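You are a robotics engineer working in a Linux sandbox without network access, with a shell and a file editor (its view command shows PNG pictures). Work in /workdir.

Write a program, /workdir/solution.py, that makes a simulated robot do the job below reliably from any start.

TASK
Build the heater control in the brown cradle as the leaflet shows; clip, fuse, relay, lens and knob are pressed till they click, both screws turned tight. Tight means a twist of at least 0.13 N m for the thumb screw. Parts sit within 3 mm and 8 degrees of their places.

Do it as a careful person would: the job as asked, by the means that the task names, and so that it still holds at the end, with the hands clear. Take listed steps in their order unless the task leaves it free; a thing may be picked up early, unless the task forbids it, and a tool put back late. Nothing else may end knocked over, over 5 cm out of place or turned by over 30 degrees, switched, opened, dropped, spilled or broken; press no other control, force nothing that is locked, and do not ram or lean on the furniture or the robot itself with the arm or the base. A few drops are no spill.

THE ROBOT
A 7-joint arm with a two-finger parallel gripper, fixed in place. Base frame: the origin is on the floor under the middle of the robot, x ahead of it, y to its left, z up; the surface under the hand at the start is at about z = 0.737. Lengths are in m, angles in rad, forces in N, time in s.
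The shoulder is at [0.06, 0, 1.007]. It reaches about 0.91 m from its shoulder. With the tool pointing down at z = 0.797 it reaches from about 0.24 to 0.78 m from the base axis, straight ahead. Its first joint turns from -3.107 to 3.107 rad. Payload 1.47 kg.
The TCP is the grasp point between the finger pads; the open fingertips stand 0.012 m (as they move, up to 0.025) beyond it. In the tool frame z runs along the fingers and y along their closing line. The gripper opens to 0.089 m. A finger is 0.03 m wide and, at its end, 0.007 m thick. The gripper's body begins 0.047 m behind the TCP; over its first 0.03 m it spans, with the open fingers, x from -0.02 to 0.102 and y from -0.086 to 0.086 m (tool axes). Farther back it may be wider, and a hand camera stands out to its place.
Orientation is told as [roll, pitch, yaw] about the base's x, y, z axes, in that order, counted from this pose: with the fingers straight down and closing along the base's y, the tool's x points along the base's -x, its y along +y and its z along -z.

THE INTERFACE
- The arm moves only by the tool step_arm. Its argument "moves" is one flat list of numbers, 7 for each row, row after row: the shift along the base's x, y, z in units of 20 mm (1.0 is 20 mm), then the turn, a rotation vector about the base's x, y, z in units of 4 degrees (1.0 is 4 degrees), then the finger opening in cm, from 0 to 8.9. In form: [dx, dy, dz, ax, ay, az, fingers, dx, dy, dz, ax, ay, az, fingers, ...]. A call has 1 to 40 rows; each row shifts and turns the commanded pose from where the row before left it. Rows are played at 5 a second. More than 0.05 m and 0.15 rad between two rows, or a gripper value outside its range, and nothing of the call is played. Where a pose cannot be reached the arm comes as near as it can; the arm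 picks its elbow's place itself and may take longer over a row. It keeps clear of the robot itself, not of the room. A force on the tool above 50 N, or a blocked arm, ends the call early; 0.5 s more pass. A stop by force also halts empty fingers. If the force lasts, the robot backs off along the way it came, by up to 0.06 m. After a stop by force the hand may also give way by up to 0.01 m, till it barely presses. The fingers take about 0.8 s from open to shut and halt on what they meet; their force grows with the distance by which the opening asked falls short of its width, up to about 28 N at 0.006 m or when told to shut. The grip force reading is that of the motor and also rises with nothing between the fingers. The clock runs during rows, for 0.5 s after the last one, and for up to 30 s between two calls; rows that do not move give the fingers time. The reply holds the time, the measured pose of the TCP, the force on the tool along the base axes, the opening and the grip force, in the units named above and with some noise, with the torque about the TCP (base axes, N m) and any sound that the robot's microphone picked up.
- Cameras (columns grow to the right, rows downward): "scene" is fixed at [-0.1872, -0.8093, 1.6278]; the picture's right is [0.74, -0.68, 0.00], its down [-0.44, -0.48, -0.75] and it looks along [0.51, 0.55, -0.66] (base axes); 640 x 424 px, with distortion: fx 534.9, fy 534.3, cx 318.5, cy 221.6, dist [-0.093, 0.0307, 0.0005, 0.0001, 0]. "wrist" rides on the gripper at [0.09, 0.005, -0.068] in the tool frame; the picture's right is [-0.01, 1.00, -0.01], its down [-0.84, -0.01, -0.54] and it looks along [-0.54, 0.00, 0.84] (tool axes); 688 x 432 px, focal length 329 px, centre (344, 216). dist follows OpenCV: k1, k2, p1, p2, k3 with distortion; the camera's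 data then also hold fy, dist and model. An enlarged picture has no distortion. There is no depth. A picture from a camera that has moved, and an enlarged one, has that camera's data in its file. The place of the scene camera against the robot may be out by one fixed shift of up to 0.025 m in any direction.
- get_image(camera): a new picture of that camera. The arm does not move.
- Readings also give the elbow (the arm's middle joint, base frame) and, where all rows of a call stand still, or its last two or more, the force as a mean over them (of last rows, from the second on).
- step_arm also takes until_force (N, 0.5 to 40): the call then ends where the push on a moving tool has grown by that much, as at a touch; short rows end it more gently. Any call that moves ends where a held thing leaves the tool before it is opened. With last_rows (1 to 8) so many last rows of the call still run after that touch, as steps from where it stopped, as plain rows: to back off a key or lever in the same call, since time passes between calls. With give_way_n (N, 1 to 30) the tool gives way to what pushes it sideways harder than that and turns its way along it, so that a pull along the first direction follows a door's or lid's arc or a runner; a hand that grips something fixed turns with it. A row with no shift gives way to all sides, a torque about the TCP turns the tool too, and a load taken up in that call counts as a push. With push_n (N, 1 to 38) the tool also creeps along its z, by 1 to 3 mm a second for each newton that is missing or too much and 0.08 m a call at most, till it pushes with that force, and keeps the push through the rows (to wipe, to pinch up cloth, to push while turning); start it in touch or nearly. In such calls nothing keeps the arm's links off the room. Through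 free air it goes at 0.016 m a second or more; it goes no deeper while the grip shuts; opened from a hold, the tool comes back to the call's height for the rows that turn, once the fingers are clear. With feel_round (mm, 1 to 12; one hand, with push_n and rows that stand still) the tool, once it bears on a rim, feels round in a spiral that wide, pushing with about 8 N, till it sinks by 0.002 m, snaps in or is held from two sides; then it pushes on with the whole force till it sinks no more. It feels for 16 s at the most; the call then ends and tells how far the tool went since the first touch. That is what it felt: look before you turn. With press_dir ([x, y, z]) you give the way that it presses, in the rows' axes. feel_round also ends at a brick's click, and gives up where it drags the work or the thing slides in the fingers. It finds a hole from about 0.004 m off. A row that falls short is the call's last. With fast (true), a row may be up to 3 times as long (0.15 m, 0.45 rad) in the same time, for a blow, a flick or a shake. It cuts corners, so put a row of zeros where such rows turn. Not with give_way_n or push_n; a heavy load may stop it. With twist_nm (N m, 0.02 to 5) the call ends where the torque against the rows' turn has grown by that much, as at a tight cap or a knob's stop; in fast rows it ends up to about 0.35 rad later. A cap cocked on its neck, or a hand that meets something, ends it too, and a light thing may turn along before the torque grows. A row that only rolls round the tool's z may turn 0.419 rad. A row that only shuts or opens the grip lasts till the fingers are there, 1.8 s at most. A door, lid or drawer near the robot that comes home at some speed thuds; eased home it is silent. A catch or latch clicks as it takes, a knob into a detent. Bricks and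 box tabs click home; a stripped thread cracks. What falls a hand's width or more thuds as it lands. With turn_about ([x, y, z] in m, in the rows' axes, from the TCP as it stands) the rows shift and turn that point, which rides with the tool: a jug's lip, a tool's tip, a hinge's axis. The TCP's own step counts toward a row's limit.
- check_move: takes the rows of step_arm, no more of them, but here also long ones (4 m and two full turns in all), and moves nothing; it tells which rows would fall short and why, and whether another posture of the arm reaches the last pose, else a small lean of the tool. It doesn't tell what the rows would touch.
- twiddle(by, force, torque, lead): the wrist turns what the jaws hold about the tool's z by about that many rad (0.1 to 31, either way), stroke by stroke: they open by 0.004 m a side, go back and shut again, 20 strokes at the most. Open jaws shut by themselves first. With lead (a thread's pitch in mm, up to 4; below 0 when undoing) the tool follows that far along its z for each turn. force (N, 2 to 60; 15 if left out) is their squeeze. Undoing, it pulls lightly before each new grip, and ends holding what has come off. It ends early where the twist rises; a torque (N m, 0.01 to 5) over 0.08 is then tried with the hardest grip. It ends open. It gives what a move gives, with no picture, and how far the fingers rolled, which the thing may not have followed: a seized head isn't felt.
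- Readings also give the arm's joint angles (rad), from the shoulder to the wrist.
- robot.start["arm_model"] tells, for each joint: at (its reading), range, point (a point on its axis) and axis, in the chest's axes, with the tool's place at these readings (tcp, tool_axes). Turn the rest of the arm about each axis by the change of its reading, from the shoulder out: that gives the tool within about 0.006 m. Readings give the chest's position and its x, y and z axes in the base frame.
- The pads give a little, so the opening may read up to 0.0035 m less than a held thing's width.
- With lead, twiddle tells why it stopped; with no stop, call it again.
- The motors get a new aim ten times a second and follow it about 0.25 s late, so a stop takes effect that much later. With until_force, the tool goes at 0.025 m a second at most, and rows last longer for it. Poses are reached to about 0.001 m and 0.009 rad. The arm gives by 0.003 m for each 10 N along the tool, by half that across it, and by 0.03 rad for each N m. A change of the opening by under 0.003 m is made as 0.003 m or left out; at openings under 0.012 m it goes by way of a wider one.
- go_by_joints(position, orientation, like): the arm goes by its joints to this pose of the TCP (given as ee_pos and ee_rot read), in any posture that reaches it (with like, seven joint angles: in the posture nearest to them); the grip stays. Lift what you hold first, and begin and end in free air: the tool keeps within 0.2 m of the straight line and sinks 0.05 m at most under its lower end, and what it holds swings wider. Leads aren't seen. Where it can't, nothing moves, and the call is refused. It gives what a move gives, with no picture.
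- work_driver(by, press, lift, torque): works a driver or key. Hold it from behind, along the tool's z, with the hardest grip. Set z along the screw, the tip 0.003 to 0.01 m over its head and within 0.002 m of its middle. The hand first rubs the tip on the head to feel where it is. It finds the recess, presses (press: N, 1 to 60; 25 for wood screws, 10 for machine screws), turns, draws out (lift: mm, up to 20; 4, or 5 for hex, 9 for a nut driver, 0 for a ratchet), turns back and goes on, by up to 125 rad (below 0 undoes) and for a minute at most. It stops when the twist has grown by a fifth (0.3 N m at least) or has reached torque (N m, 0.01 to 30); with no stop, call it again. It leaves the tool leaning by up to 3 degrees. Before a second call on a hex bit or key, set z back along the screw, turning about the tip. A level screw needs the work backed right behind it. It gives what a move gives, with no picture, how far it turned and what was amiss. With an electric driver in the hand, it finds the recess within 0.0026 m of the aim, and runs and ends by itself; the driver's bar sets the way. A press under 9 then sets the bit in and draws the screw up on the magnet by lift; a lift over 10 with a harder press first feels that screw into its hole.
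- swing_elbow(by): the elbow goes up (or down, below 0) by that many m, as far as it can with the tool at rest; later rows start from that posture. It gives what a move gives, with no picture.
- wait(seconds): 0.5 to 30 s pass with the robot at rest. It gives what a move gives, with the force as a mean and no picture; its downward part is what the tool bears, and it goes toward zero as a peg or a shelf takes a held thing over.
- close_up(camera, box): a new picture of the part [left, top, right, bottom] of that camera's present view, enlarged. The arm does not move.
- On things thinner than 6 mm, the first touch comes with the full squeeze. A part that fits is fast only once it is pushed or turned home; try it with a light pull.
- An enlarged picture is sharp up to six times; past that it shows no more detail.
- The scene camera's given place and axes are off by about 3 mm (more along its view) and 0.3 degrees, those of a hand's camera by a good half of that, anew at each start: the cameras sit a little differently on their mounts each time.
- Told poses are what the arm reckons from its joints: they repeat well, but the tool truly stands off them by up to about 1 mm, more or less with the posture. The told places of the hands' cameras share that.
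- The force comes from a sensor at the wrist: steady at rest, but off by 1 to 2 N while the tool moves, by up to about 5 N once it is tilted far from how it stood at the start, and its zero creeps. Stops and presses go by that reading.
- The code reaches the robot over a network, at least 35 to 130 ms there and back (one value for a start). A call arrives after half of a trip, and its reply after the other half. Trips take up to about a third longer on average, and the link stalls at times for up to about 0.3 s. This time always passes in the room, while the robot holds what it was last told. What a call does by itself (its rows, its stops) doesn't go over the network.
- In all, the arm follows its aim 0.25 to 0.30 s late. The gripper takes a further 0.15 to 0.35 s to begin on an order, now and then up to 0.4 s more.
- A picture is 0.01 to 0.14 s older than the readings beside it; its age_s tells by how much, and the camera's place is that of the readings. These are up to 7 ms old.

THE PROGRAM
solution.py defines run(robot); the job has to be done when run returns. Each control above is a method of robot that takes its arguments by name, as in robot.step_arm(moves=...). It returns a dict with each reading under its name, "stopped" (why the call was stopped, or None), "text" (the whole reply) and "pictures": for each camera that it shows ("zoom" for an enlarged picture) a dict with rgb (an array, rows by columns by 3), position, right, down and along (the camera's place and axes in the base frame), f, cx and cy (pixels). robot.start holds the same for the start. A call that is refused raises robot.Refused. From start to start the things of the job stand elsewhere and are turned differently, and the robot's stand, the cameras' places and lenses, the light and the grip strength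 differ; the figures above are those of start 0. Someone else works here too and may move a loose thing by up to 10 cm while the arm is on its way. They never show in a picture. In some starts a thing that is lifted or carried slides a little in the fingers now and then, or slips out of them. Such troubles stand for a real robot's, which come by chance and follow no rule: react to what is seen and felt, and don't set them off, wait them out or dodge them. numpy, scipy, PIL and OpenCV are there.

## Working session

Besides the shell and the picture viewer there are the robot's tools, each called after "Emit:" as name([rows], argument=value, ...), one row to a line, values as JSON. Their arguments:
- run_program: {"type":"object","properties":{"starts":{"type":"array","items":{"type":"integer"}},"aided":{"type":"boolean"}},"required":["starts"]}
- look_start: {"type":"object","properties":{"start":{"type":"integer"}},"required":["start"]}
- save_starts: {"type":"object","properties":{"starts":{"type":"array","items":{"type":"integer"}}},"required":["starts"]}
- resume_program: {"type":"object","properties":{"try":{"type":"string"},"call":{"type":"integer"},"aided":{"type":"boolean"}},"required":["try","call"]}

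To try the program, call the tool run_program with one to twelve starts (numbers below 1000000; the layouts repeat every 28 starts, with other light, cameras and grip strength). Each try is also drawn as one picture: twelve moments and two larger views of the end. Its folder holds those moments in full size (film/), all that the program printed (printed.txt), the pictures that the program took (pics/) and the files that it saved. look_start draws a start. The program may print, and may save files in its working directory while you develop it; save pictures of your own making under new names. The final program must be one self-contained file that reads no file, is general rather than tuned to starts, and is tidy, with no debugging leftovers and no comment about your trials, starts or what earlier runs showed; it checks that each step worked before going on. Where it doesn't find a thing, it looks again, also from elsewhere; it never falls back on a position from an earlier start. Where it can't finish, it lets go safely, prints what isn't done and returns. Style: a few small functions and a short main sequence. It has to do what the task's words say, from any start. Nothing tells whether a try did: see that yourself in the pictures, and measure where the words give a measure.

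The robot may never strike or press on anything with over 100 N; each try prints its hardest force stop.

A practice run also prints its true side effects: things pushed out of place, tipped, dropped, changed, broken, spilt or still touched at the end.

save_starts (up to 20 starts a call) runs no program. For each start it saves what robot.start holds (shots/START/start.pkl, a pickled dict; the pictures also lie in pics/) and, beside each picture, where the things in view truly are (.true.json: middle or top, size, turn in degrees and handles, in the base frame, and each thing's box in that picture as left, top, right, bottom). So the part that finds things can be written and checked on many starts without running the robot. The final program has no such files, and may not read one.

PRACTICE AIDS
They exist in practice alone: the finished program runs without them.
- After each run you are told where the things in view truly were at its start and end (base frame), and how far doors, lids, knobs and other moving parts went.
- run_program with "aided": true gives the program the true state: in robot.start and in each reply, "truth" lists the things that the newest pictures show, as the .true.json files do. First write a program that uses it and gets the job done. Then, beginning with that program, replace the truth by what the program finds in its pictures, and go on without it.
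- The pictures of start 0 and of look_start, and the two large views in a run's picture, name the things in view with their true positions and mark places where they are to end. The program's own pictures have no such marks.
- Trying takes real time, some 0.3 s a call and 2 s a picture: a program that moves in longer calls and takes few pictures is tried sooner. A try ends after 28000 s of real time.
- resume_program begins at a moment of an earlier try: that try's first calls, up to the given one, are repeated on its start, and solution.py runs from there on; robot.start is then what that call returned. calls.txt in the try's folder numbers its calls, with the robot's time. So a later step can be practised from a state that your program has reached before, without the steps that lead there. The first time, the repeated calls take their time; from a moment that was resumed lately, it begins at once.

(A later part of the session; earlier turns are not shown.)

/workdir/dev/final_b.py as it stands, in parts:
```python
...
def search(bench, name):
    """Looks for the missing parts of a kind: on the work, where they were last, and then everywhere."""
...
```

View /workdir/dev/ends_053.png

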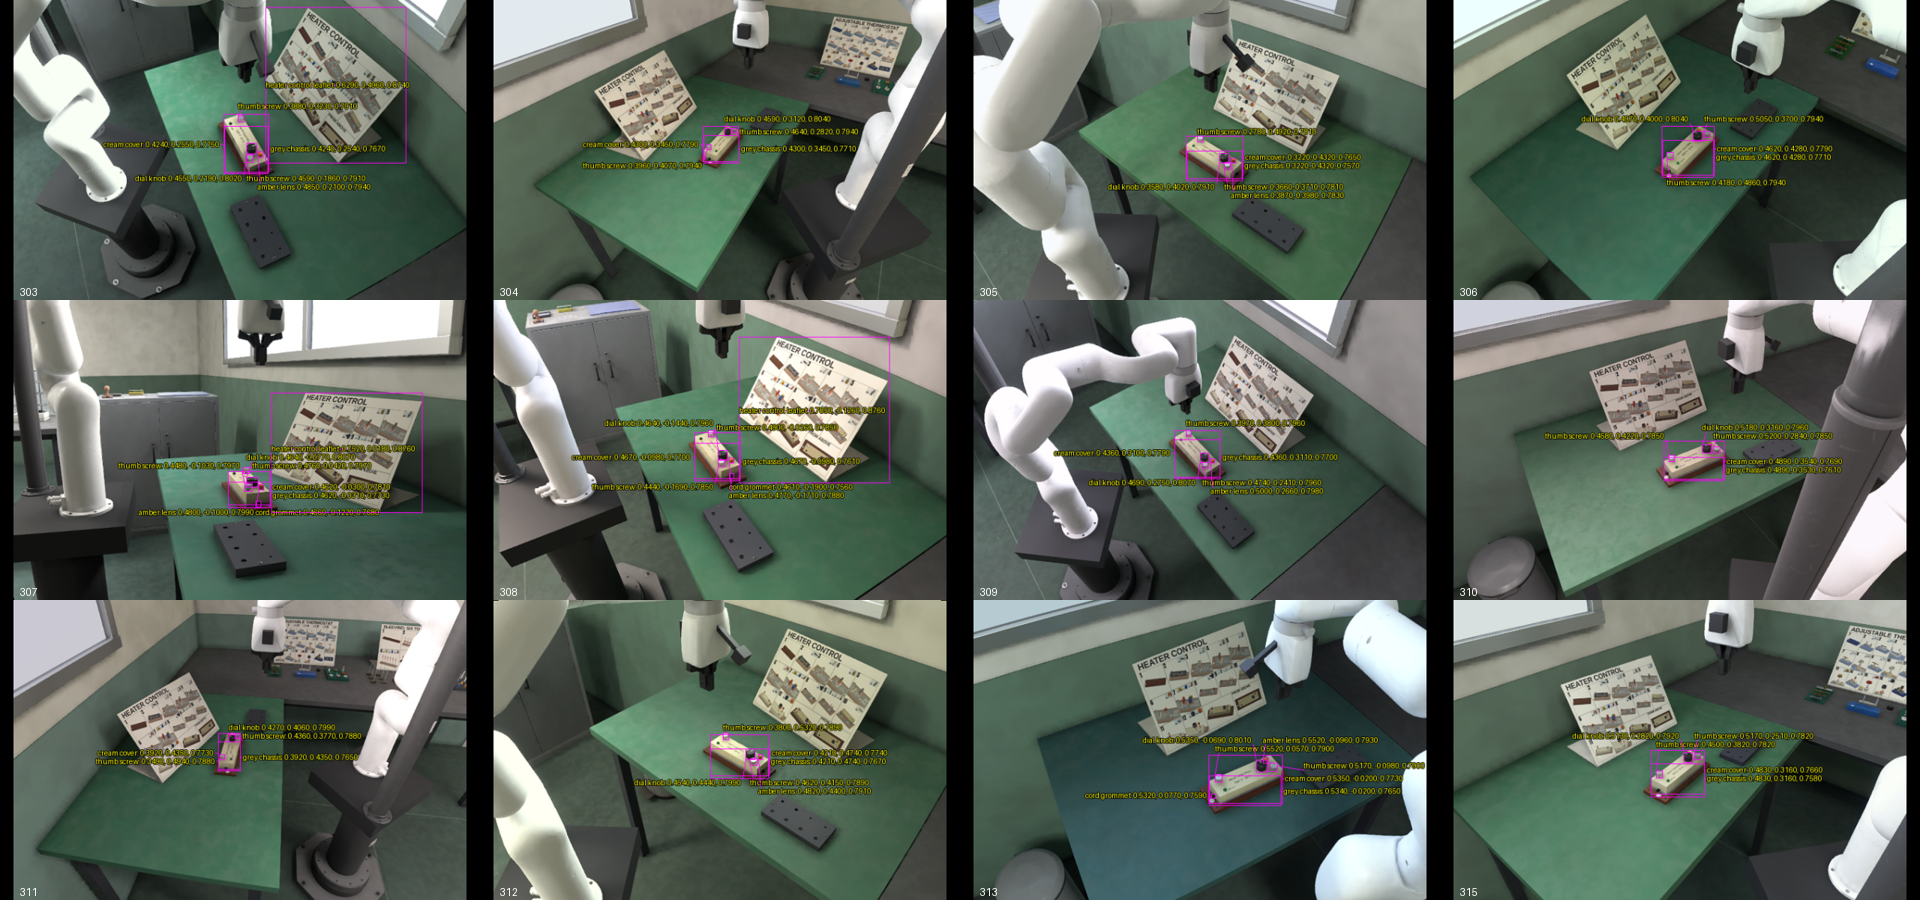

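```bash
cd /workdir; sed -n 262,400p solution.py; echo ......; sed -n 1868,1965p solution.py; grep -n -i leaflet solution.py
```

```text
           *[socket(9.2, 4.3, 36.6, at) for at in POSTS], *capped(4.9, (4, 9, 10), "grey", 3, (46, 0)),
           *[box(5, 5, (4, 19), "grey", (x, y), 0.8) for x in (-89.45, 89.45) for y in (-23.45, 23.45)]]
COVER = [box(190, 58, (0, 27), "cream",
             holes=[*[rod(d, (23.99, 27.01), at=at) for d, at in
                      ((5.5, POSTS[0]), (5.5, POSTS[1]), (10.4, (-72, -16)), (8, (46, 0)), (8.9, (71, 15)))],
                    box(190.02, 11, (-0.01, 5.6)), box(184, 52, (-0.01, 24))])]


@dataclass
class Kind:
    solids: list
    hold: tuple             # width, depth, bottom and top of the piece that the jaws take
    jaws: tuple             # the axes along which the jaws may close to fit it; none if it is round
    ups: tuple              # which of its directions can point up when it lies loose
    alike: int = 1          # how many turns about its z count as the same
    marks: tuple = ()       # faces of a plain box that show print or works
    clicks: bool = False


KINDS = {
    "rack": Kind(RACK, (), (), (Z,)),
    "chassis": Kind(CHASSIS, (110, 58, 0, 13), (Y,), (Z,)),
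    "block": Kind([box(18, 42, (0, 13), "ivory", rounding=0.3,
                       holes=[box(9, 9, (6, 13.01), at=(0, y)) for y in (-14, 0, 14)])],
                  (18, 42, 0, 13), (X, Y), (Z, X, Y, -Z), 2),
    "terminal": Kind([box(8, 8, (0, 17), "brass", rounding=0.3), *capped(7.2, (17, 20, 21), "steel", 5.9)],
                     (8, 8, 0, 17), (X, Y), (Z, X, -Z), 4),
    "cut-out": Kind([box(8.9, 30, (0, 18), "iron"), box(0.02, 23, (3, 15), "works", (-4.45, 0))],
                    (9, 30, 0, 18), (X, Y), (Z, X, -X, Y), marks=(-X, -Y)),
    "clip": Kind([box(13.3, 11.8, (13, 14.7), "copper"), *[box(1.7, 11.8, (0, 13), "copper", (x, 0)) for x in (-5.8, 5.8)]],
                 (13.3, 11.8, 0, 14.7), (X,), (Y, Z, X, -Z), 2, clicks=True),
    "capacitor": Kind([box(18, 8, (0, 19), "yellow", rounding=1)], (18, 8, 0, 19), (X, Y), (Z, Y, X), 2),
    "relay": Kind([box(18, 24, (0, 24), "blue", rounding=1)], (18, 24, 0, 24), (X, Y), (X, Z), 2, (Z,), True),
    "fuse": Kind([box(10, 32, (0, 21), "red", rounding=1)], (10, 32, 0, 21), (X, Y), (X, Z, Y), 2, (Z,), True),
    "grommet": Kind([box(10, 16, (0, 18), "black", rounding=1.2),
                     rod(9, (5, 16), "black").moved(shift(z=9) @ turn(90 * Y))],
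                    (10, 16, 0, 18), (Y,), (Z, Y, X, unit(Z - 0.37 * X), unit(Y - 0.29 * X))),
    "plunger": Kind([*capped(8.3, (1, 38.7, 42), "green", 5.2), rod(7.1, (0, 1), "green", tip=8.3)],
                    (8.3, 8.3, 16, 38.5), (), (Z, X), 18),
    "spindle": Kind([rod(26, (0, 7.5), "white"), rod(18, (7.5, 10), "white"),
                     *capped(6, (10, 50.8, 52.4), "white", 4)], (6, 6, 18, 50), (), (Z, unit(X - 0.23 * Z)), 18),
    "lamp": Kind([rod(8, (0, 9.7), "gloss"), *capped(7.3, (9.7, 20.6, 23.9), "amber", 5)],
                 (7.3, 7.3, 10, 21), (), (Z, X), 18),
    "cover": Kind(COVER, (130, 58, 0, 27), (Y,), (Z,)),
    "screw": Kind([rod(3.8, (0, 10.3), "steel"), rod(10, (10.3, 15.3), "steel"), rod(17.9, (15.3, 25.4), "steel")],
                  (18, 18, 15.5, 25.4), (), (X, -Z, unit(X + 0.46 * Z)), 18),
    "knob": Kind([rod(27.9, (0, 13.2), "black"), *capped(26.4, (13.2, 16.4, 18), "black", 23),
                  box(1.6, 9.4, (18, 18.12), "white", (0, 6.4))], (27.6, 27.6, 0, 16), (), (Z, X, -Z), 1, (Z,), True),
    "lens": Kind([rod(8, (0, 2.5), "orange"), *capped(13, (2.5, 10.6, 13.2), "orange", 10)],
                 (13, 13, 2.6, 10.6), (), (Z, X, -Z), 18, clicks=True),
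}

# The least and the most of red over green, green over blue, and lightness over the ground's, as logarithms.
COLOURS = {
    "black": ((-0.3, -0.2, -3), (0.2, 0.3, -0.05)), "slate": ((-0.2, -0.25, -0.9), (0.12, 0.12, 0.2)),
    "iron": ((-0.3, -0.2, -0.8), (0.2, 0.3, 0.6)), "grey": ((-0.2, -0.22, -0.6), (0.14, 0.14, 0.9)),
    "cream": ((-0.12, -0.02, -0.1), (0.18, 0.4, 3)), "blue": ((-1.2, -1.2, -3), (0.02, -0.13, 3)),
    "red": ((0.45, -0.3, -3), (2, 0.35, 3)), "orange": ((0.2, 0.35, -0.7), (1, 2, 3)),
    "amber": ((0.08, 0.2, -0.7), (0.7, 1.1, 3)), "copper": ((-0.15, 0.1, -3), (0.8, 0.8, 0.8)),
    "brass": ((-0.35, 0.18, -3), (0.65, 1, 0.9)), "yellow": ((-0.14, 0.35, -0.4), (0.35, 2, 3)),
    "green": ((-2, 0, -3), (-0.25, 1, 3)), "works": ((-0.35, -0.2, -3), (0.4, 1.1, 1.2)),
    "gloss": ((-0.4, -0.2, -3), (0.5, 0.4, -0.05)),
    **dict.fromkeys(("steel", "white", "ivory"), ((-0.16, -0.2, -0.2), (0.18, 0.28, 3))),
}


@dataclass
class Seat:
    name: str
    place: tuple            # in the chassis's frame
    hosts: tuple = ("chassis",)
    yaw: float = 0.0
    drop: float = 0.0       # how far over it the hand may stop, for the sake of a deeper grip


STEPS = [
    Seat("chassis", (0, 0, 0), ("cradle",)),
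    Seat("block", (-53, 0, 4), drop=2.4),
    *[Seat("terminal", (-53, y, 10), ("chassis", "block")) for y in (14, 0, -14)],
    Seat("cut-out", (-6, 0, 4)),
    Seat("clip", (-6, 0, 9), ("chassis", "cut-out")),
    Seat("capacitor", (17, 16, 4)), Seat("relay", (17, -9, 4)), Seat("fuse", (-28, 0, 4)),
    Seat("grommet", (-86, 0, 4), yaw=180), Seat("grommet", (86, 0, 4)),
    Seat("plunger", (-72, -16, 4)), Seat("spindle", (46, 0, 4)), Seat("lamp", (71, 15, 4)),
    Seat("cover", (0, 0, 13)),
    *[Seat("screw", (*post, 29.2), ("cover",)) for post in POSTS],
    Seat("lens", (71, 15, 37.5), ("cover",)), Seat("knob", (46, 0, 43.2), ("cover", "spindle")),
]


# ---------------------------------------------------------------- fitting shapes to pictures

class View:
    """A picture, the pose of its camera, and the (shape, pose) pairs that may hide things in it."""

    def __init__(self, picture, pose, screens=()):
        self.rgb = picture["rgb"]
        self.focal, self.centre = picture["f"], np.array([picture["cx"], picture["cy"]]) - 0.5
        self.size = np.array(self.rgb.shape[1::-1])
        self.pose, self.screens = pose, list(screens)
        self.tone = np.log(self.rgb.astype(np.float32) + 25)
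        self.blurs = {}

    @property
    def eye(self):
        return self.pose[:3, 3]

    def blurred(self, sigma):
        sigma = round(2 * sigma) / 2
        if sigma not in self.blurs:
            self.blurs[sigma] = cv2.GaussianBlur(self.tone, (0, 0), sigma)
        return self.blurs[sigma]

    def pixels(self, local):
        return self.focal * local[..., :2] / np.maximum(local[..., 2:], 1) + self.centre

    def project(self, points):
        return self.pixels(apply(inverse(self.pose), points))

    def rays(self, pixels):
        flat = (np.asarray(pixels, float) - self.centre) / self.focal
        return flat @ self.pose[:3, :2].T + self.pose[:3, 2]

    def on_level(self, pixels, height):
        rays = self.rays(pixels)
        return self.eye + rays * (height - self.eye[2]) / np.minimum(rays[..., 2:], -1e-3)

    def frames(self, pixels, margin=3):
        return np.all((pixels > margin) & (pixels < self.size - 1 - margin), axis=-1)

    def sees(self, points):
        seen = self.frames(self.project(points))
        for shape, pose in self.screens:
            back = inverse(pose)
            seen &= ~shape.hides(apply(back, self.eye), apply(back, points), 1.5)
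        return seen

    def contour(self, shape, pose):
        """The visible edge points of a shape, with their pixels, normals there and weights."""
......


def press_home(bench, thing):
    """Presses on a part with the shut fingers, harder and harder, till it clicks or has sunk to its place.
    The arm bends outward as it presses, so its aim is drawn in to keep the push straight."""
    arm = bench.arm
    tool = shift(*thing.pose[:3, 3]) @ hand_turn(facing_and_lean(arm.aim)[0])
    tool = shift(z=bench.relief().lift(bench.hand(0, 0, 0), tool)) @ tool

    def home(proud):
        return arm.clicked if thing.kind.clicks else arm.pose[2, 3] < tool[2, 3] + proud

    arm.set_fingers(0)
    travel(bench, shift(z=14) @ tool)
    settle(arm, shift(z=7) @ tool)
    arm.move(shift(z=-2) @ tool, 2, until_force=4)
    touch, started = arm.aim, arm.pose[2, 3] < tool[2, 3] + 5
    while started and not home(0.4) and arm.force[2] < 39 and arm.aim[2, 3] > touch[2, 3] - 30:
        arm.move(shift(*(0.12 * arm.force[:2] + 0.75 * unit((arm.shoulder - thing.middle)[:2])), -2) @ arm.aim)
    done = home(1.5)
    arm.follow([*between(arm.aim, touch, 4), *between(touch, shift(z=20) @ touch, 8)])
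    return done


def tighten(bench, screw):
    """Turns a screw that stands in its hole, by a grip that fits its head when it is down; tells if it is tight."""
    arm, (width, _, bottom, _) = bench.arm, bench.scale * np.array(screw.kind.hold)
    place = apply(screw.pose, (bottom + 2.8 + fingertip(width)) * Z)
    arm.opening = width + 8
    travel(bench, shift(*(place + 25 * Z)) @ hand_turn(heading(arm.shoulder - place)))
    for _ in range(6):
        settle(arm, shift(*place) @ hand_turn(facing_and_lean(arm.aim)[0]))
        if stopped := arm.twiddle(12):
            break
    arm.set_fingers(width + 8)
    arm.rise(30)
    return "rose to the torque" in stopped


def sits(thing, goal, proud=3):
    """Whether a part is within the leaflet's tolerance of a pose, or at most `proud` over it."""
    gap = apply(thing.pose - goal, thing.shape.middle)
    turned = min(angle(thing.pose, pose) for pose in alike_poses(thing.kind, goal))
    return length(gap[:2]) < 3 and gap[2] < proud and turned < (14 if thing.kind.alike > 4 else 7)


def secure(bench, thing, goal, proud=True):
    """Presses or screws a part that is in its seat home if it needs that, and checks that it sits there."""
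    thing.pose, screw = goal, thing.name == "screw"
    if proud and not any((tighten if screw else press_home)(bench, thing) for _ in range(2)):
        bench.jams += 1
        raise Trouble(f"the {thing.name} does not go home")
    seen = still_there(bench, bench.arm.view(thing.middle, thing.shape.radius + 8), thing) and sits(thing, goal)
    if not (seen or screw or thing.kind.clicks):
        raise Trouble(f"the {thing.name} does not sit in its place")


def start_screw(bench, goal, hosts):
    """Feels the cover with the held screw's tip, sets the screw in deeper than that and starts its thread."""
    beside = shift(*(goal - bench.frame)[:2, 3] / 10, 18) @ goal
    travel(bench, beside @ inverse(bench.in_hand))
    check_hold(bench)
    bench.arm.touch_down(12)
    goal = insert(bench, goal, hosts, misfit(bench, goal)[2] - 3.3, 10)
    bench.arm.twiddle(4)
    return goal


def install(bench, thing, grip):
    arm, seat = bench.arm, bench.seat
    take(bench, thing, grip)
    arm.clicked, bench.jams, goal = False, 0, shift(z=-seat.drop) @ grip.goal.pose
    if thing.name == "screw":
        goal, home = start_screw(bench, goal, seat.hosts), False
    else:
        goal = insert(bench, goal, seat.hosts, 3.6, 10)
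        home = arm.clicked if thing.kind.clicks else misfit(bench, goal)[2] < 1
    let_go(bench, goal)
    secure(bench, thing, goal, not home)


def pinches(bench, outline):
    """Cost, opening and pose of upright grips across an outline, each as deep down as there is room."""
    arm, relief = bench.arm, bench.relief()
    for facing, offset in itertools.product(range(0, 360, 10), range(-24, 25, 3)):
        axes = shift(*outline.mean(0)) @ turn(facing * Z) @ shift(offset)
        x, y, _ = apply(inverse(axes), outline).T
        if np.mean(np.abs(x) < 15) > 0.45:
            low, high = y[np.abs(x) < 16].min(), y[np.abs(x) < 16].max()
            tool, opening = axes @ shift(y=(low + high) / 2) @ DOWN, round(high - low + 5)
            tool = shift(z=relief.lift(bench.hand(0, opening, 1), tool)) @ tool
            if arm.reaches(tool):
                yield tool[2, 3] + opening / 2 + abs(offset) / 6 + effort(arm, tool) / 40, opening, tool


def fish_out(bench, name, outline):
    """Pinches a part that lies anyhow on the work, and leaves it on the bench."""
    arm, thing = bench.arm, Thing(name, bench.shapes[name], shift(*outline.mean(0)))
1:"""Builds the heater control in its cradle, step by step as the leaflet shows.
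256:LEAFLET = [box(400, 1, (0, 280)).moved(turn(-28 * X)), box(400, 170, (0, 2), at=(0, 85))]
927:                and bench.named("leaflet")[0].hits(eye, (point - eye)[None])[0] < point[2]:
1028:def leaflet_in(bench, view):
1029:    """The leaflet, placed by the edge on which it stands."""
1046:    return Thing("leaflet", Shape(LEAFLET, (right - left) / 400), pose, fixed=True)
1049:def find_leaflet(bench):
1050:    """Adds the leaflet to the bench, so that the hand keeps clear of it."""
1057:        leaflet = leaflet_in(bench, arm.view())
1058:        if 330 < 2 * leaflet.shape.high[0] < 540:
1059:            bench.things.append(leaflet)
1061:    raise Trouble("the leaflet is not to be seen")
1087:            find_leaflet(bench)
1105:            fringe = 6 if thing.name == "leaflet" else 1
1908:    """Whether a part is within the leaflet's tolerance of a pose, or at most `proud` over it."""
```

```bash
cd /workdir; cat > dev/leafcheck.py <<'E'
import glob, re, cv2, numpy as np
def quad(im):
    hsv=cv2.cvtColor(im,cv2.COLOR_BGR2HSV); return hsv
sift=cv2.SIFT_create(4000); bf=cv2.BFMatcher()
# reference: the leaflet in the last scene frame of start 308, rectified from its corners in the film's large view
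src=cv2.imread(sorted(glob.glob('runs/053_start308/film/*'))[-1]); h,w=src.shape[:2]
c=(np.array([(388,650),(546,698),(466,840),(346,768)],float)-(18,600))*h/400
W,H=600,420
ref=cv2.warpPerspective(src,cv2.getPerspectiveTransform(np.float32(c),np.float32([(0,0),(W,0),(W,H),(0,H)])),(W,H),flags=cv2.INTER_CUBIC)
def band(a):
    g=cv2.cvtColor(a,cv2.COLOR_BGR2GRAY).astype(np.float32); return cv2.GaussianBlur(g,(0,0),2.5)-cv2.GaussianBlur(g,(0,0),14)
def best(d,ref):
    k0,d0=sift.detectAndCompute(ref,None); out=(-1,None)
    files=sorted(f for f in glob.glob(d+'/pics/*') if f[-4:] in('.png','.jpg'))[:14]+sorted(glob.glob(d+'/film/*'))[-2:]
    for f in files:
        im=cv2.imread(f)
        if im is None: continue
        im=cv2.resize(im,None,fx=2,fy=2,interpolation=cv2.INTER_CUBIC)
        k,de=sift.detectAndCompute(im,None)
        if de is None or len(k)<10: continue
        m=[a for a,b in bf.knnMatch(d0,de,k=2) if a.distance<.8*b.distance]
        if len(m)<10: continue
        M,_=cv2.findHomography(np.float32([k[a.trainIdx].pt for a in m]),np.float32([k0[a.queryIdx].pt for a in m]),cv2.RANSAC,4)
        if M is None: continue
        r=cv2.warpPerspective(im,M,(W,H))
        s=np.corrcoef(band(r)[20:-20,20:-20].ravel(),band(ref)[20:-20,20:-20].ravel())[0,1]
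        if s>out[0]: out=(s,r)
    return out
dirs={}
for d in sorted(glob.glob('runs/0*_start*')):
    m=re.search(r'start(\d+)$',d)
    if m and len(glob.glob(d+'/pics/*'))>30: dirs[int(m[1])%28]=d
tiles=[]
for l,d in sorted(dirs.items()):
    s,r=best(d,ref); print(l,d,round(float(s),2))
    r=cv2.resize(r if r is not None else np.zeros_like(ref),(390,273),interpolation=cv2.INTER_AREA)
    cv2.putText(r,str(l),(345,22),0,.7,(0,0,255),2); tiles.append(r)
while len(tiles)%5: tiles.append(np.zeros_like(tiles[0]))
cv2.imwrite('dev/leaflets.png',np.vstack([np.hstack(tiles[i:i+5]) for i in range(0,len(tiles),5)]))
E
python3 dev/leafcheck.py 2>&1 | tail -35
```

```text
0 runs/053_start308 1.0
1 runs/053_start309 0.98
2 runs/053_start310 0.97
3 runs/053_start311 0.97
4 runs/053_start312 0.99
5 runs/053_start313 0.96
6 runs/052_start202 0.98
7 runs/053_start315 0.96
8 runs/052_start204 0.96
9 runs/052_start205 0.98
10 runs/052_start206 0.96
11 runs/052_start207 0.97
12 runs/052_start208 0.98
13 runs/052_start209 0.98
14 runs/052_start210 0.97
15 runs/052_start211 0.99
16 runs/052_start212 0.97
17 runs/052_start213 0.98
18 runs/049_start130 0.97
19 runs/050_start131 0.97
20 runs/049_start132 0.97
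21 runs/050_start133 0.96
22 runs/049_start134 0.99
23 runs/053_start303 0.98
24 runs/053_start304 0.97
25 runs/053_start305 0.98
26 runs/053_start306 0.96
27 runs/053_start307 0.98
```

View /workdir/dev/leaflets.png

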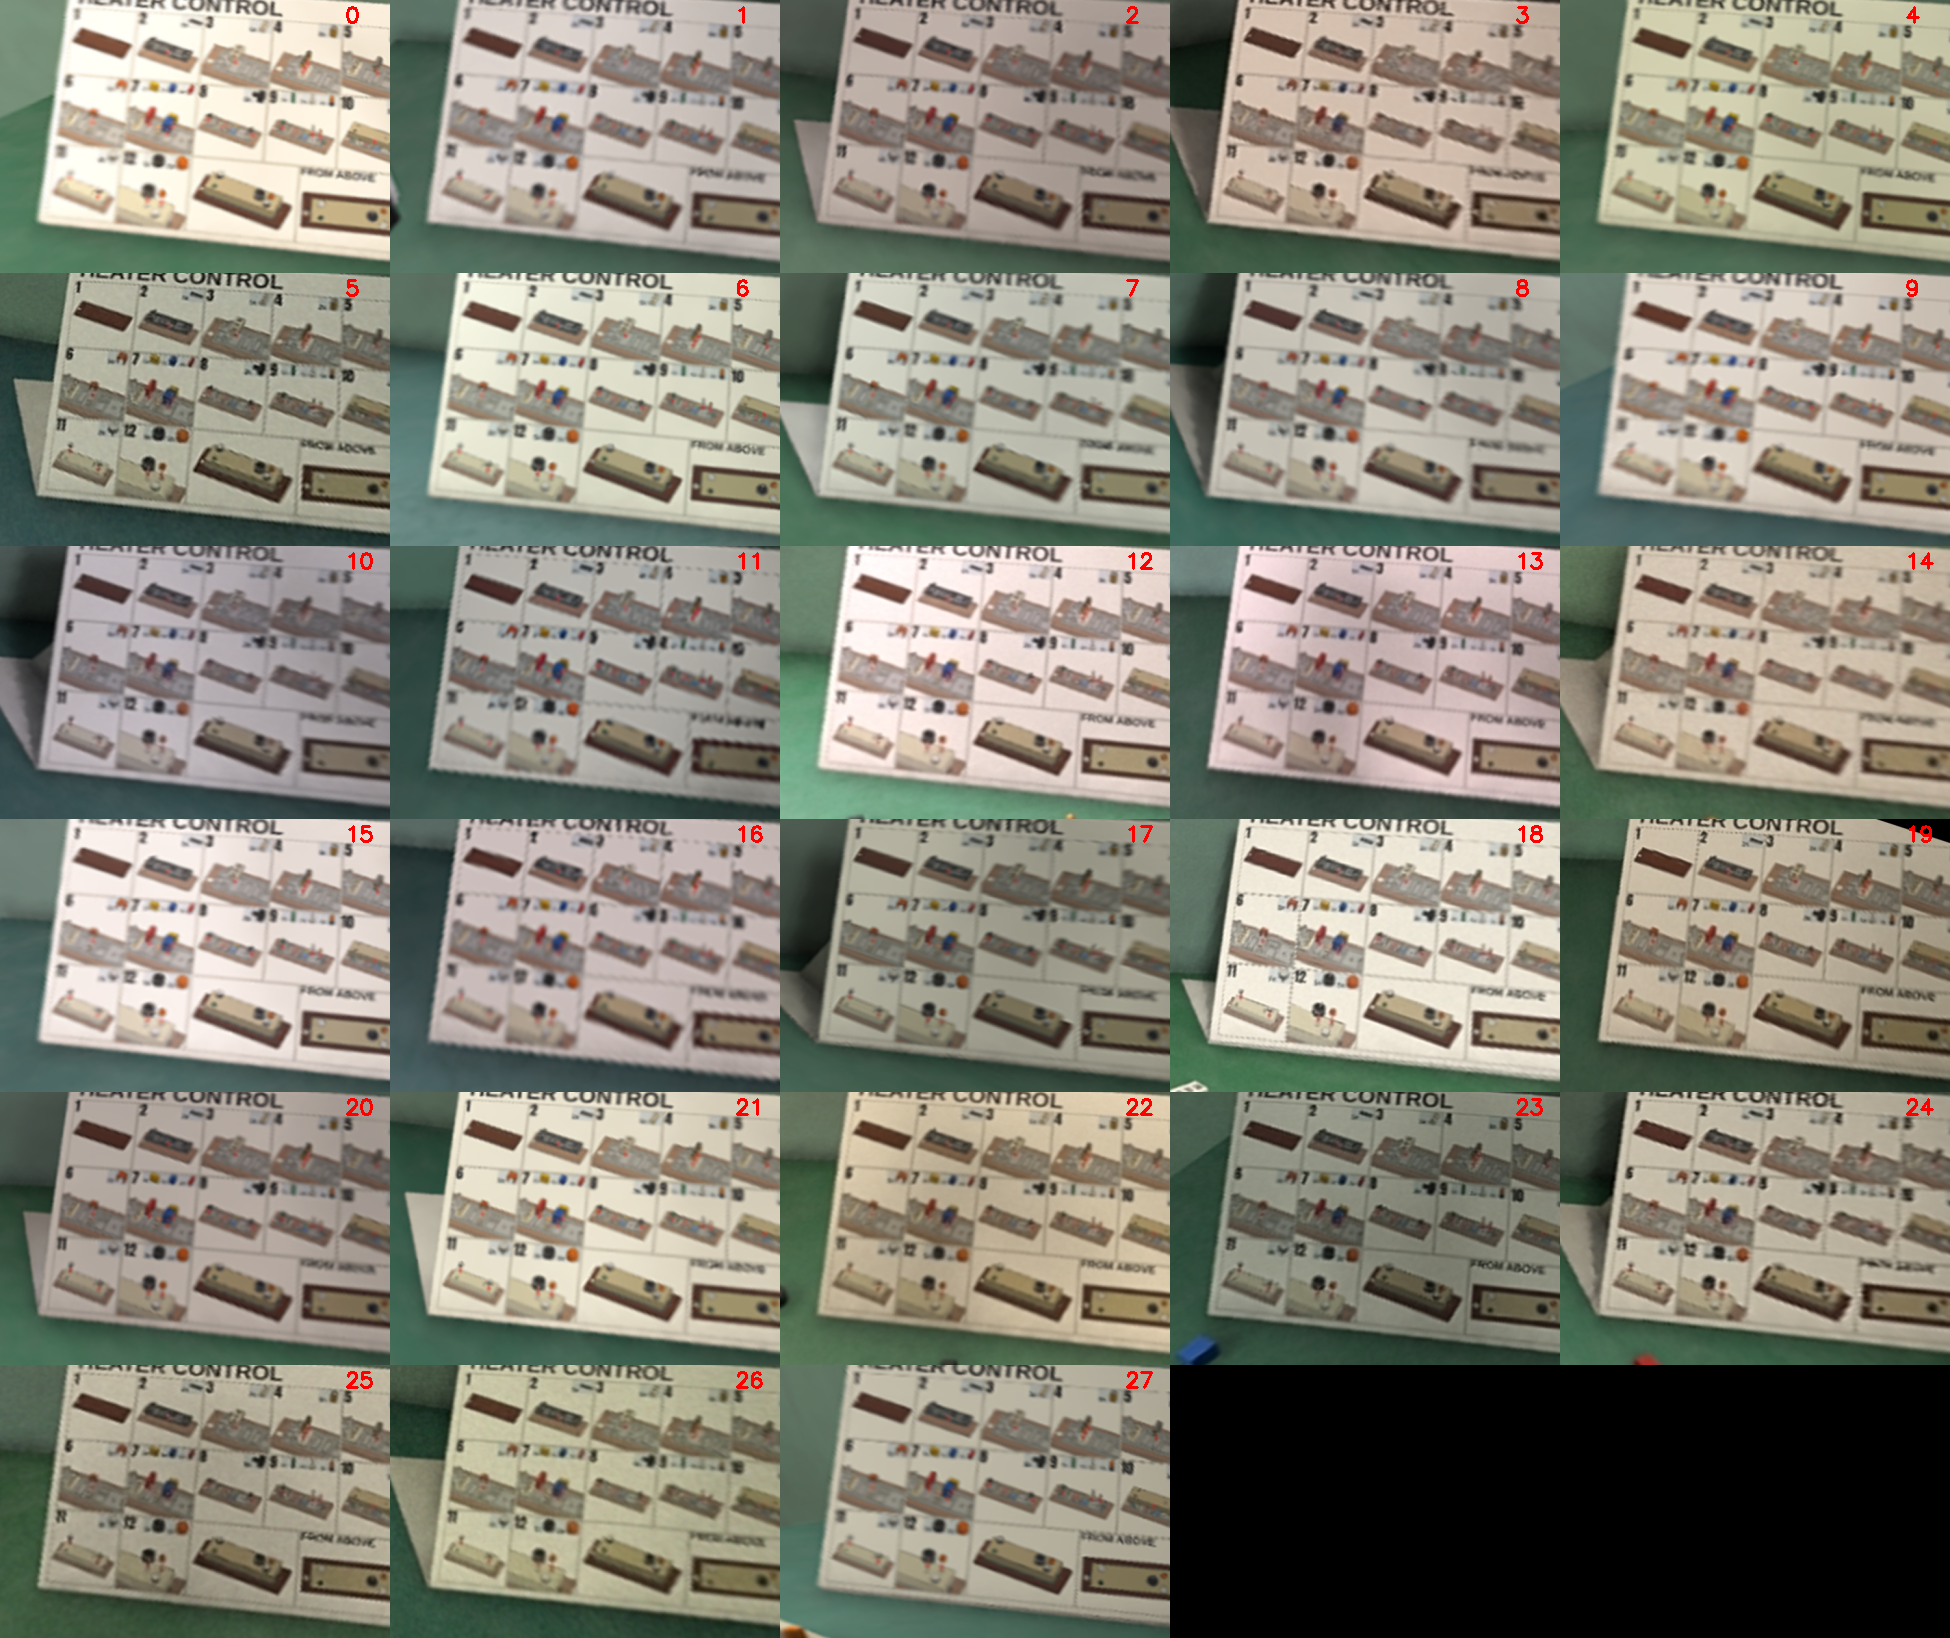

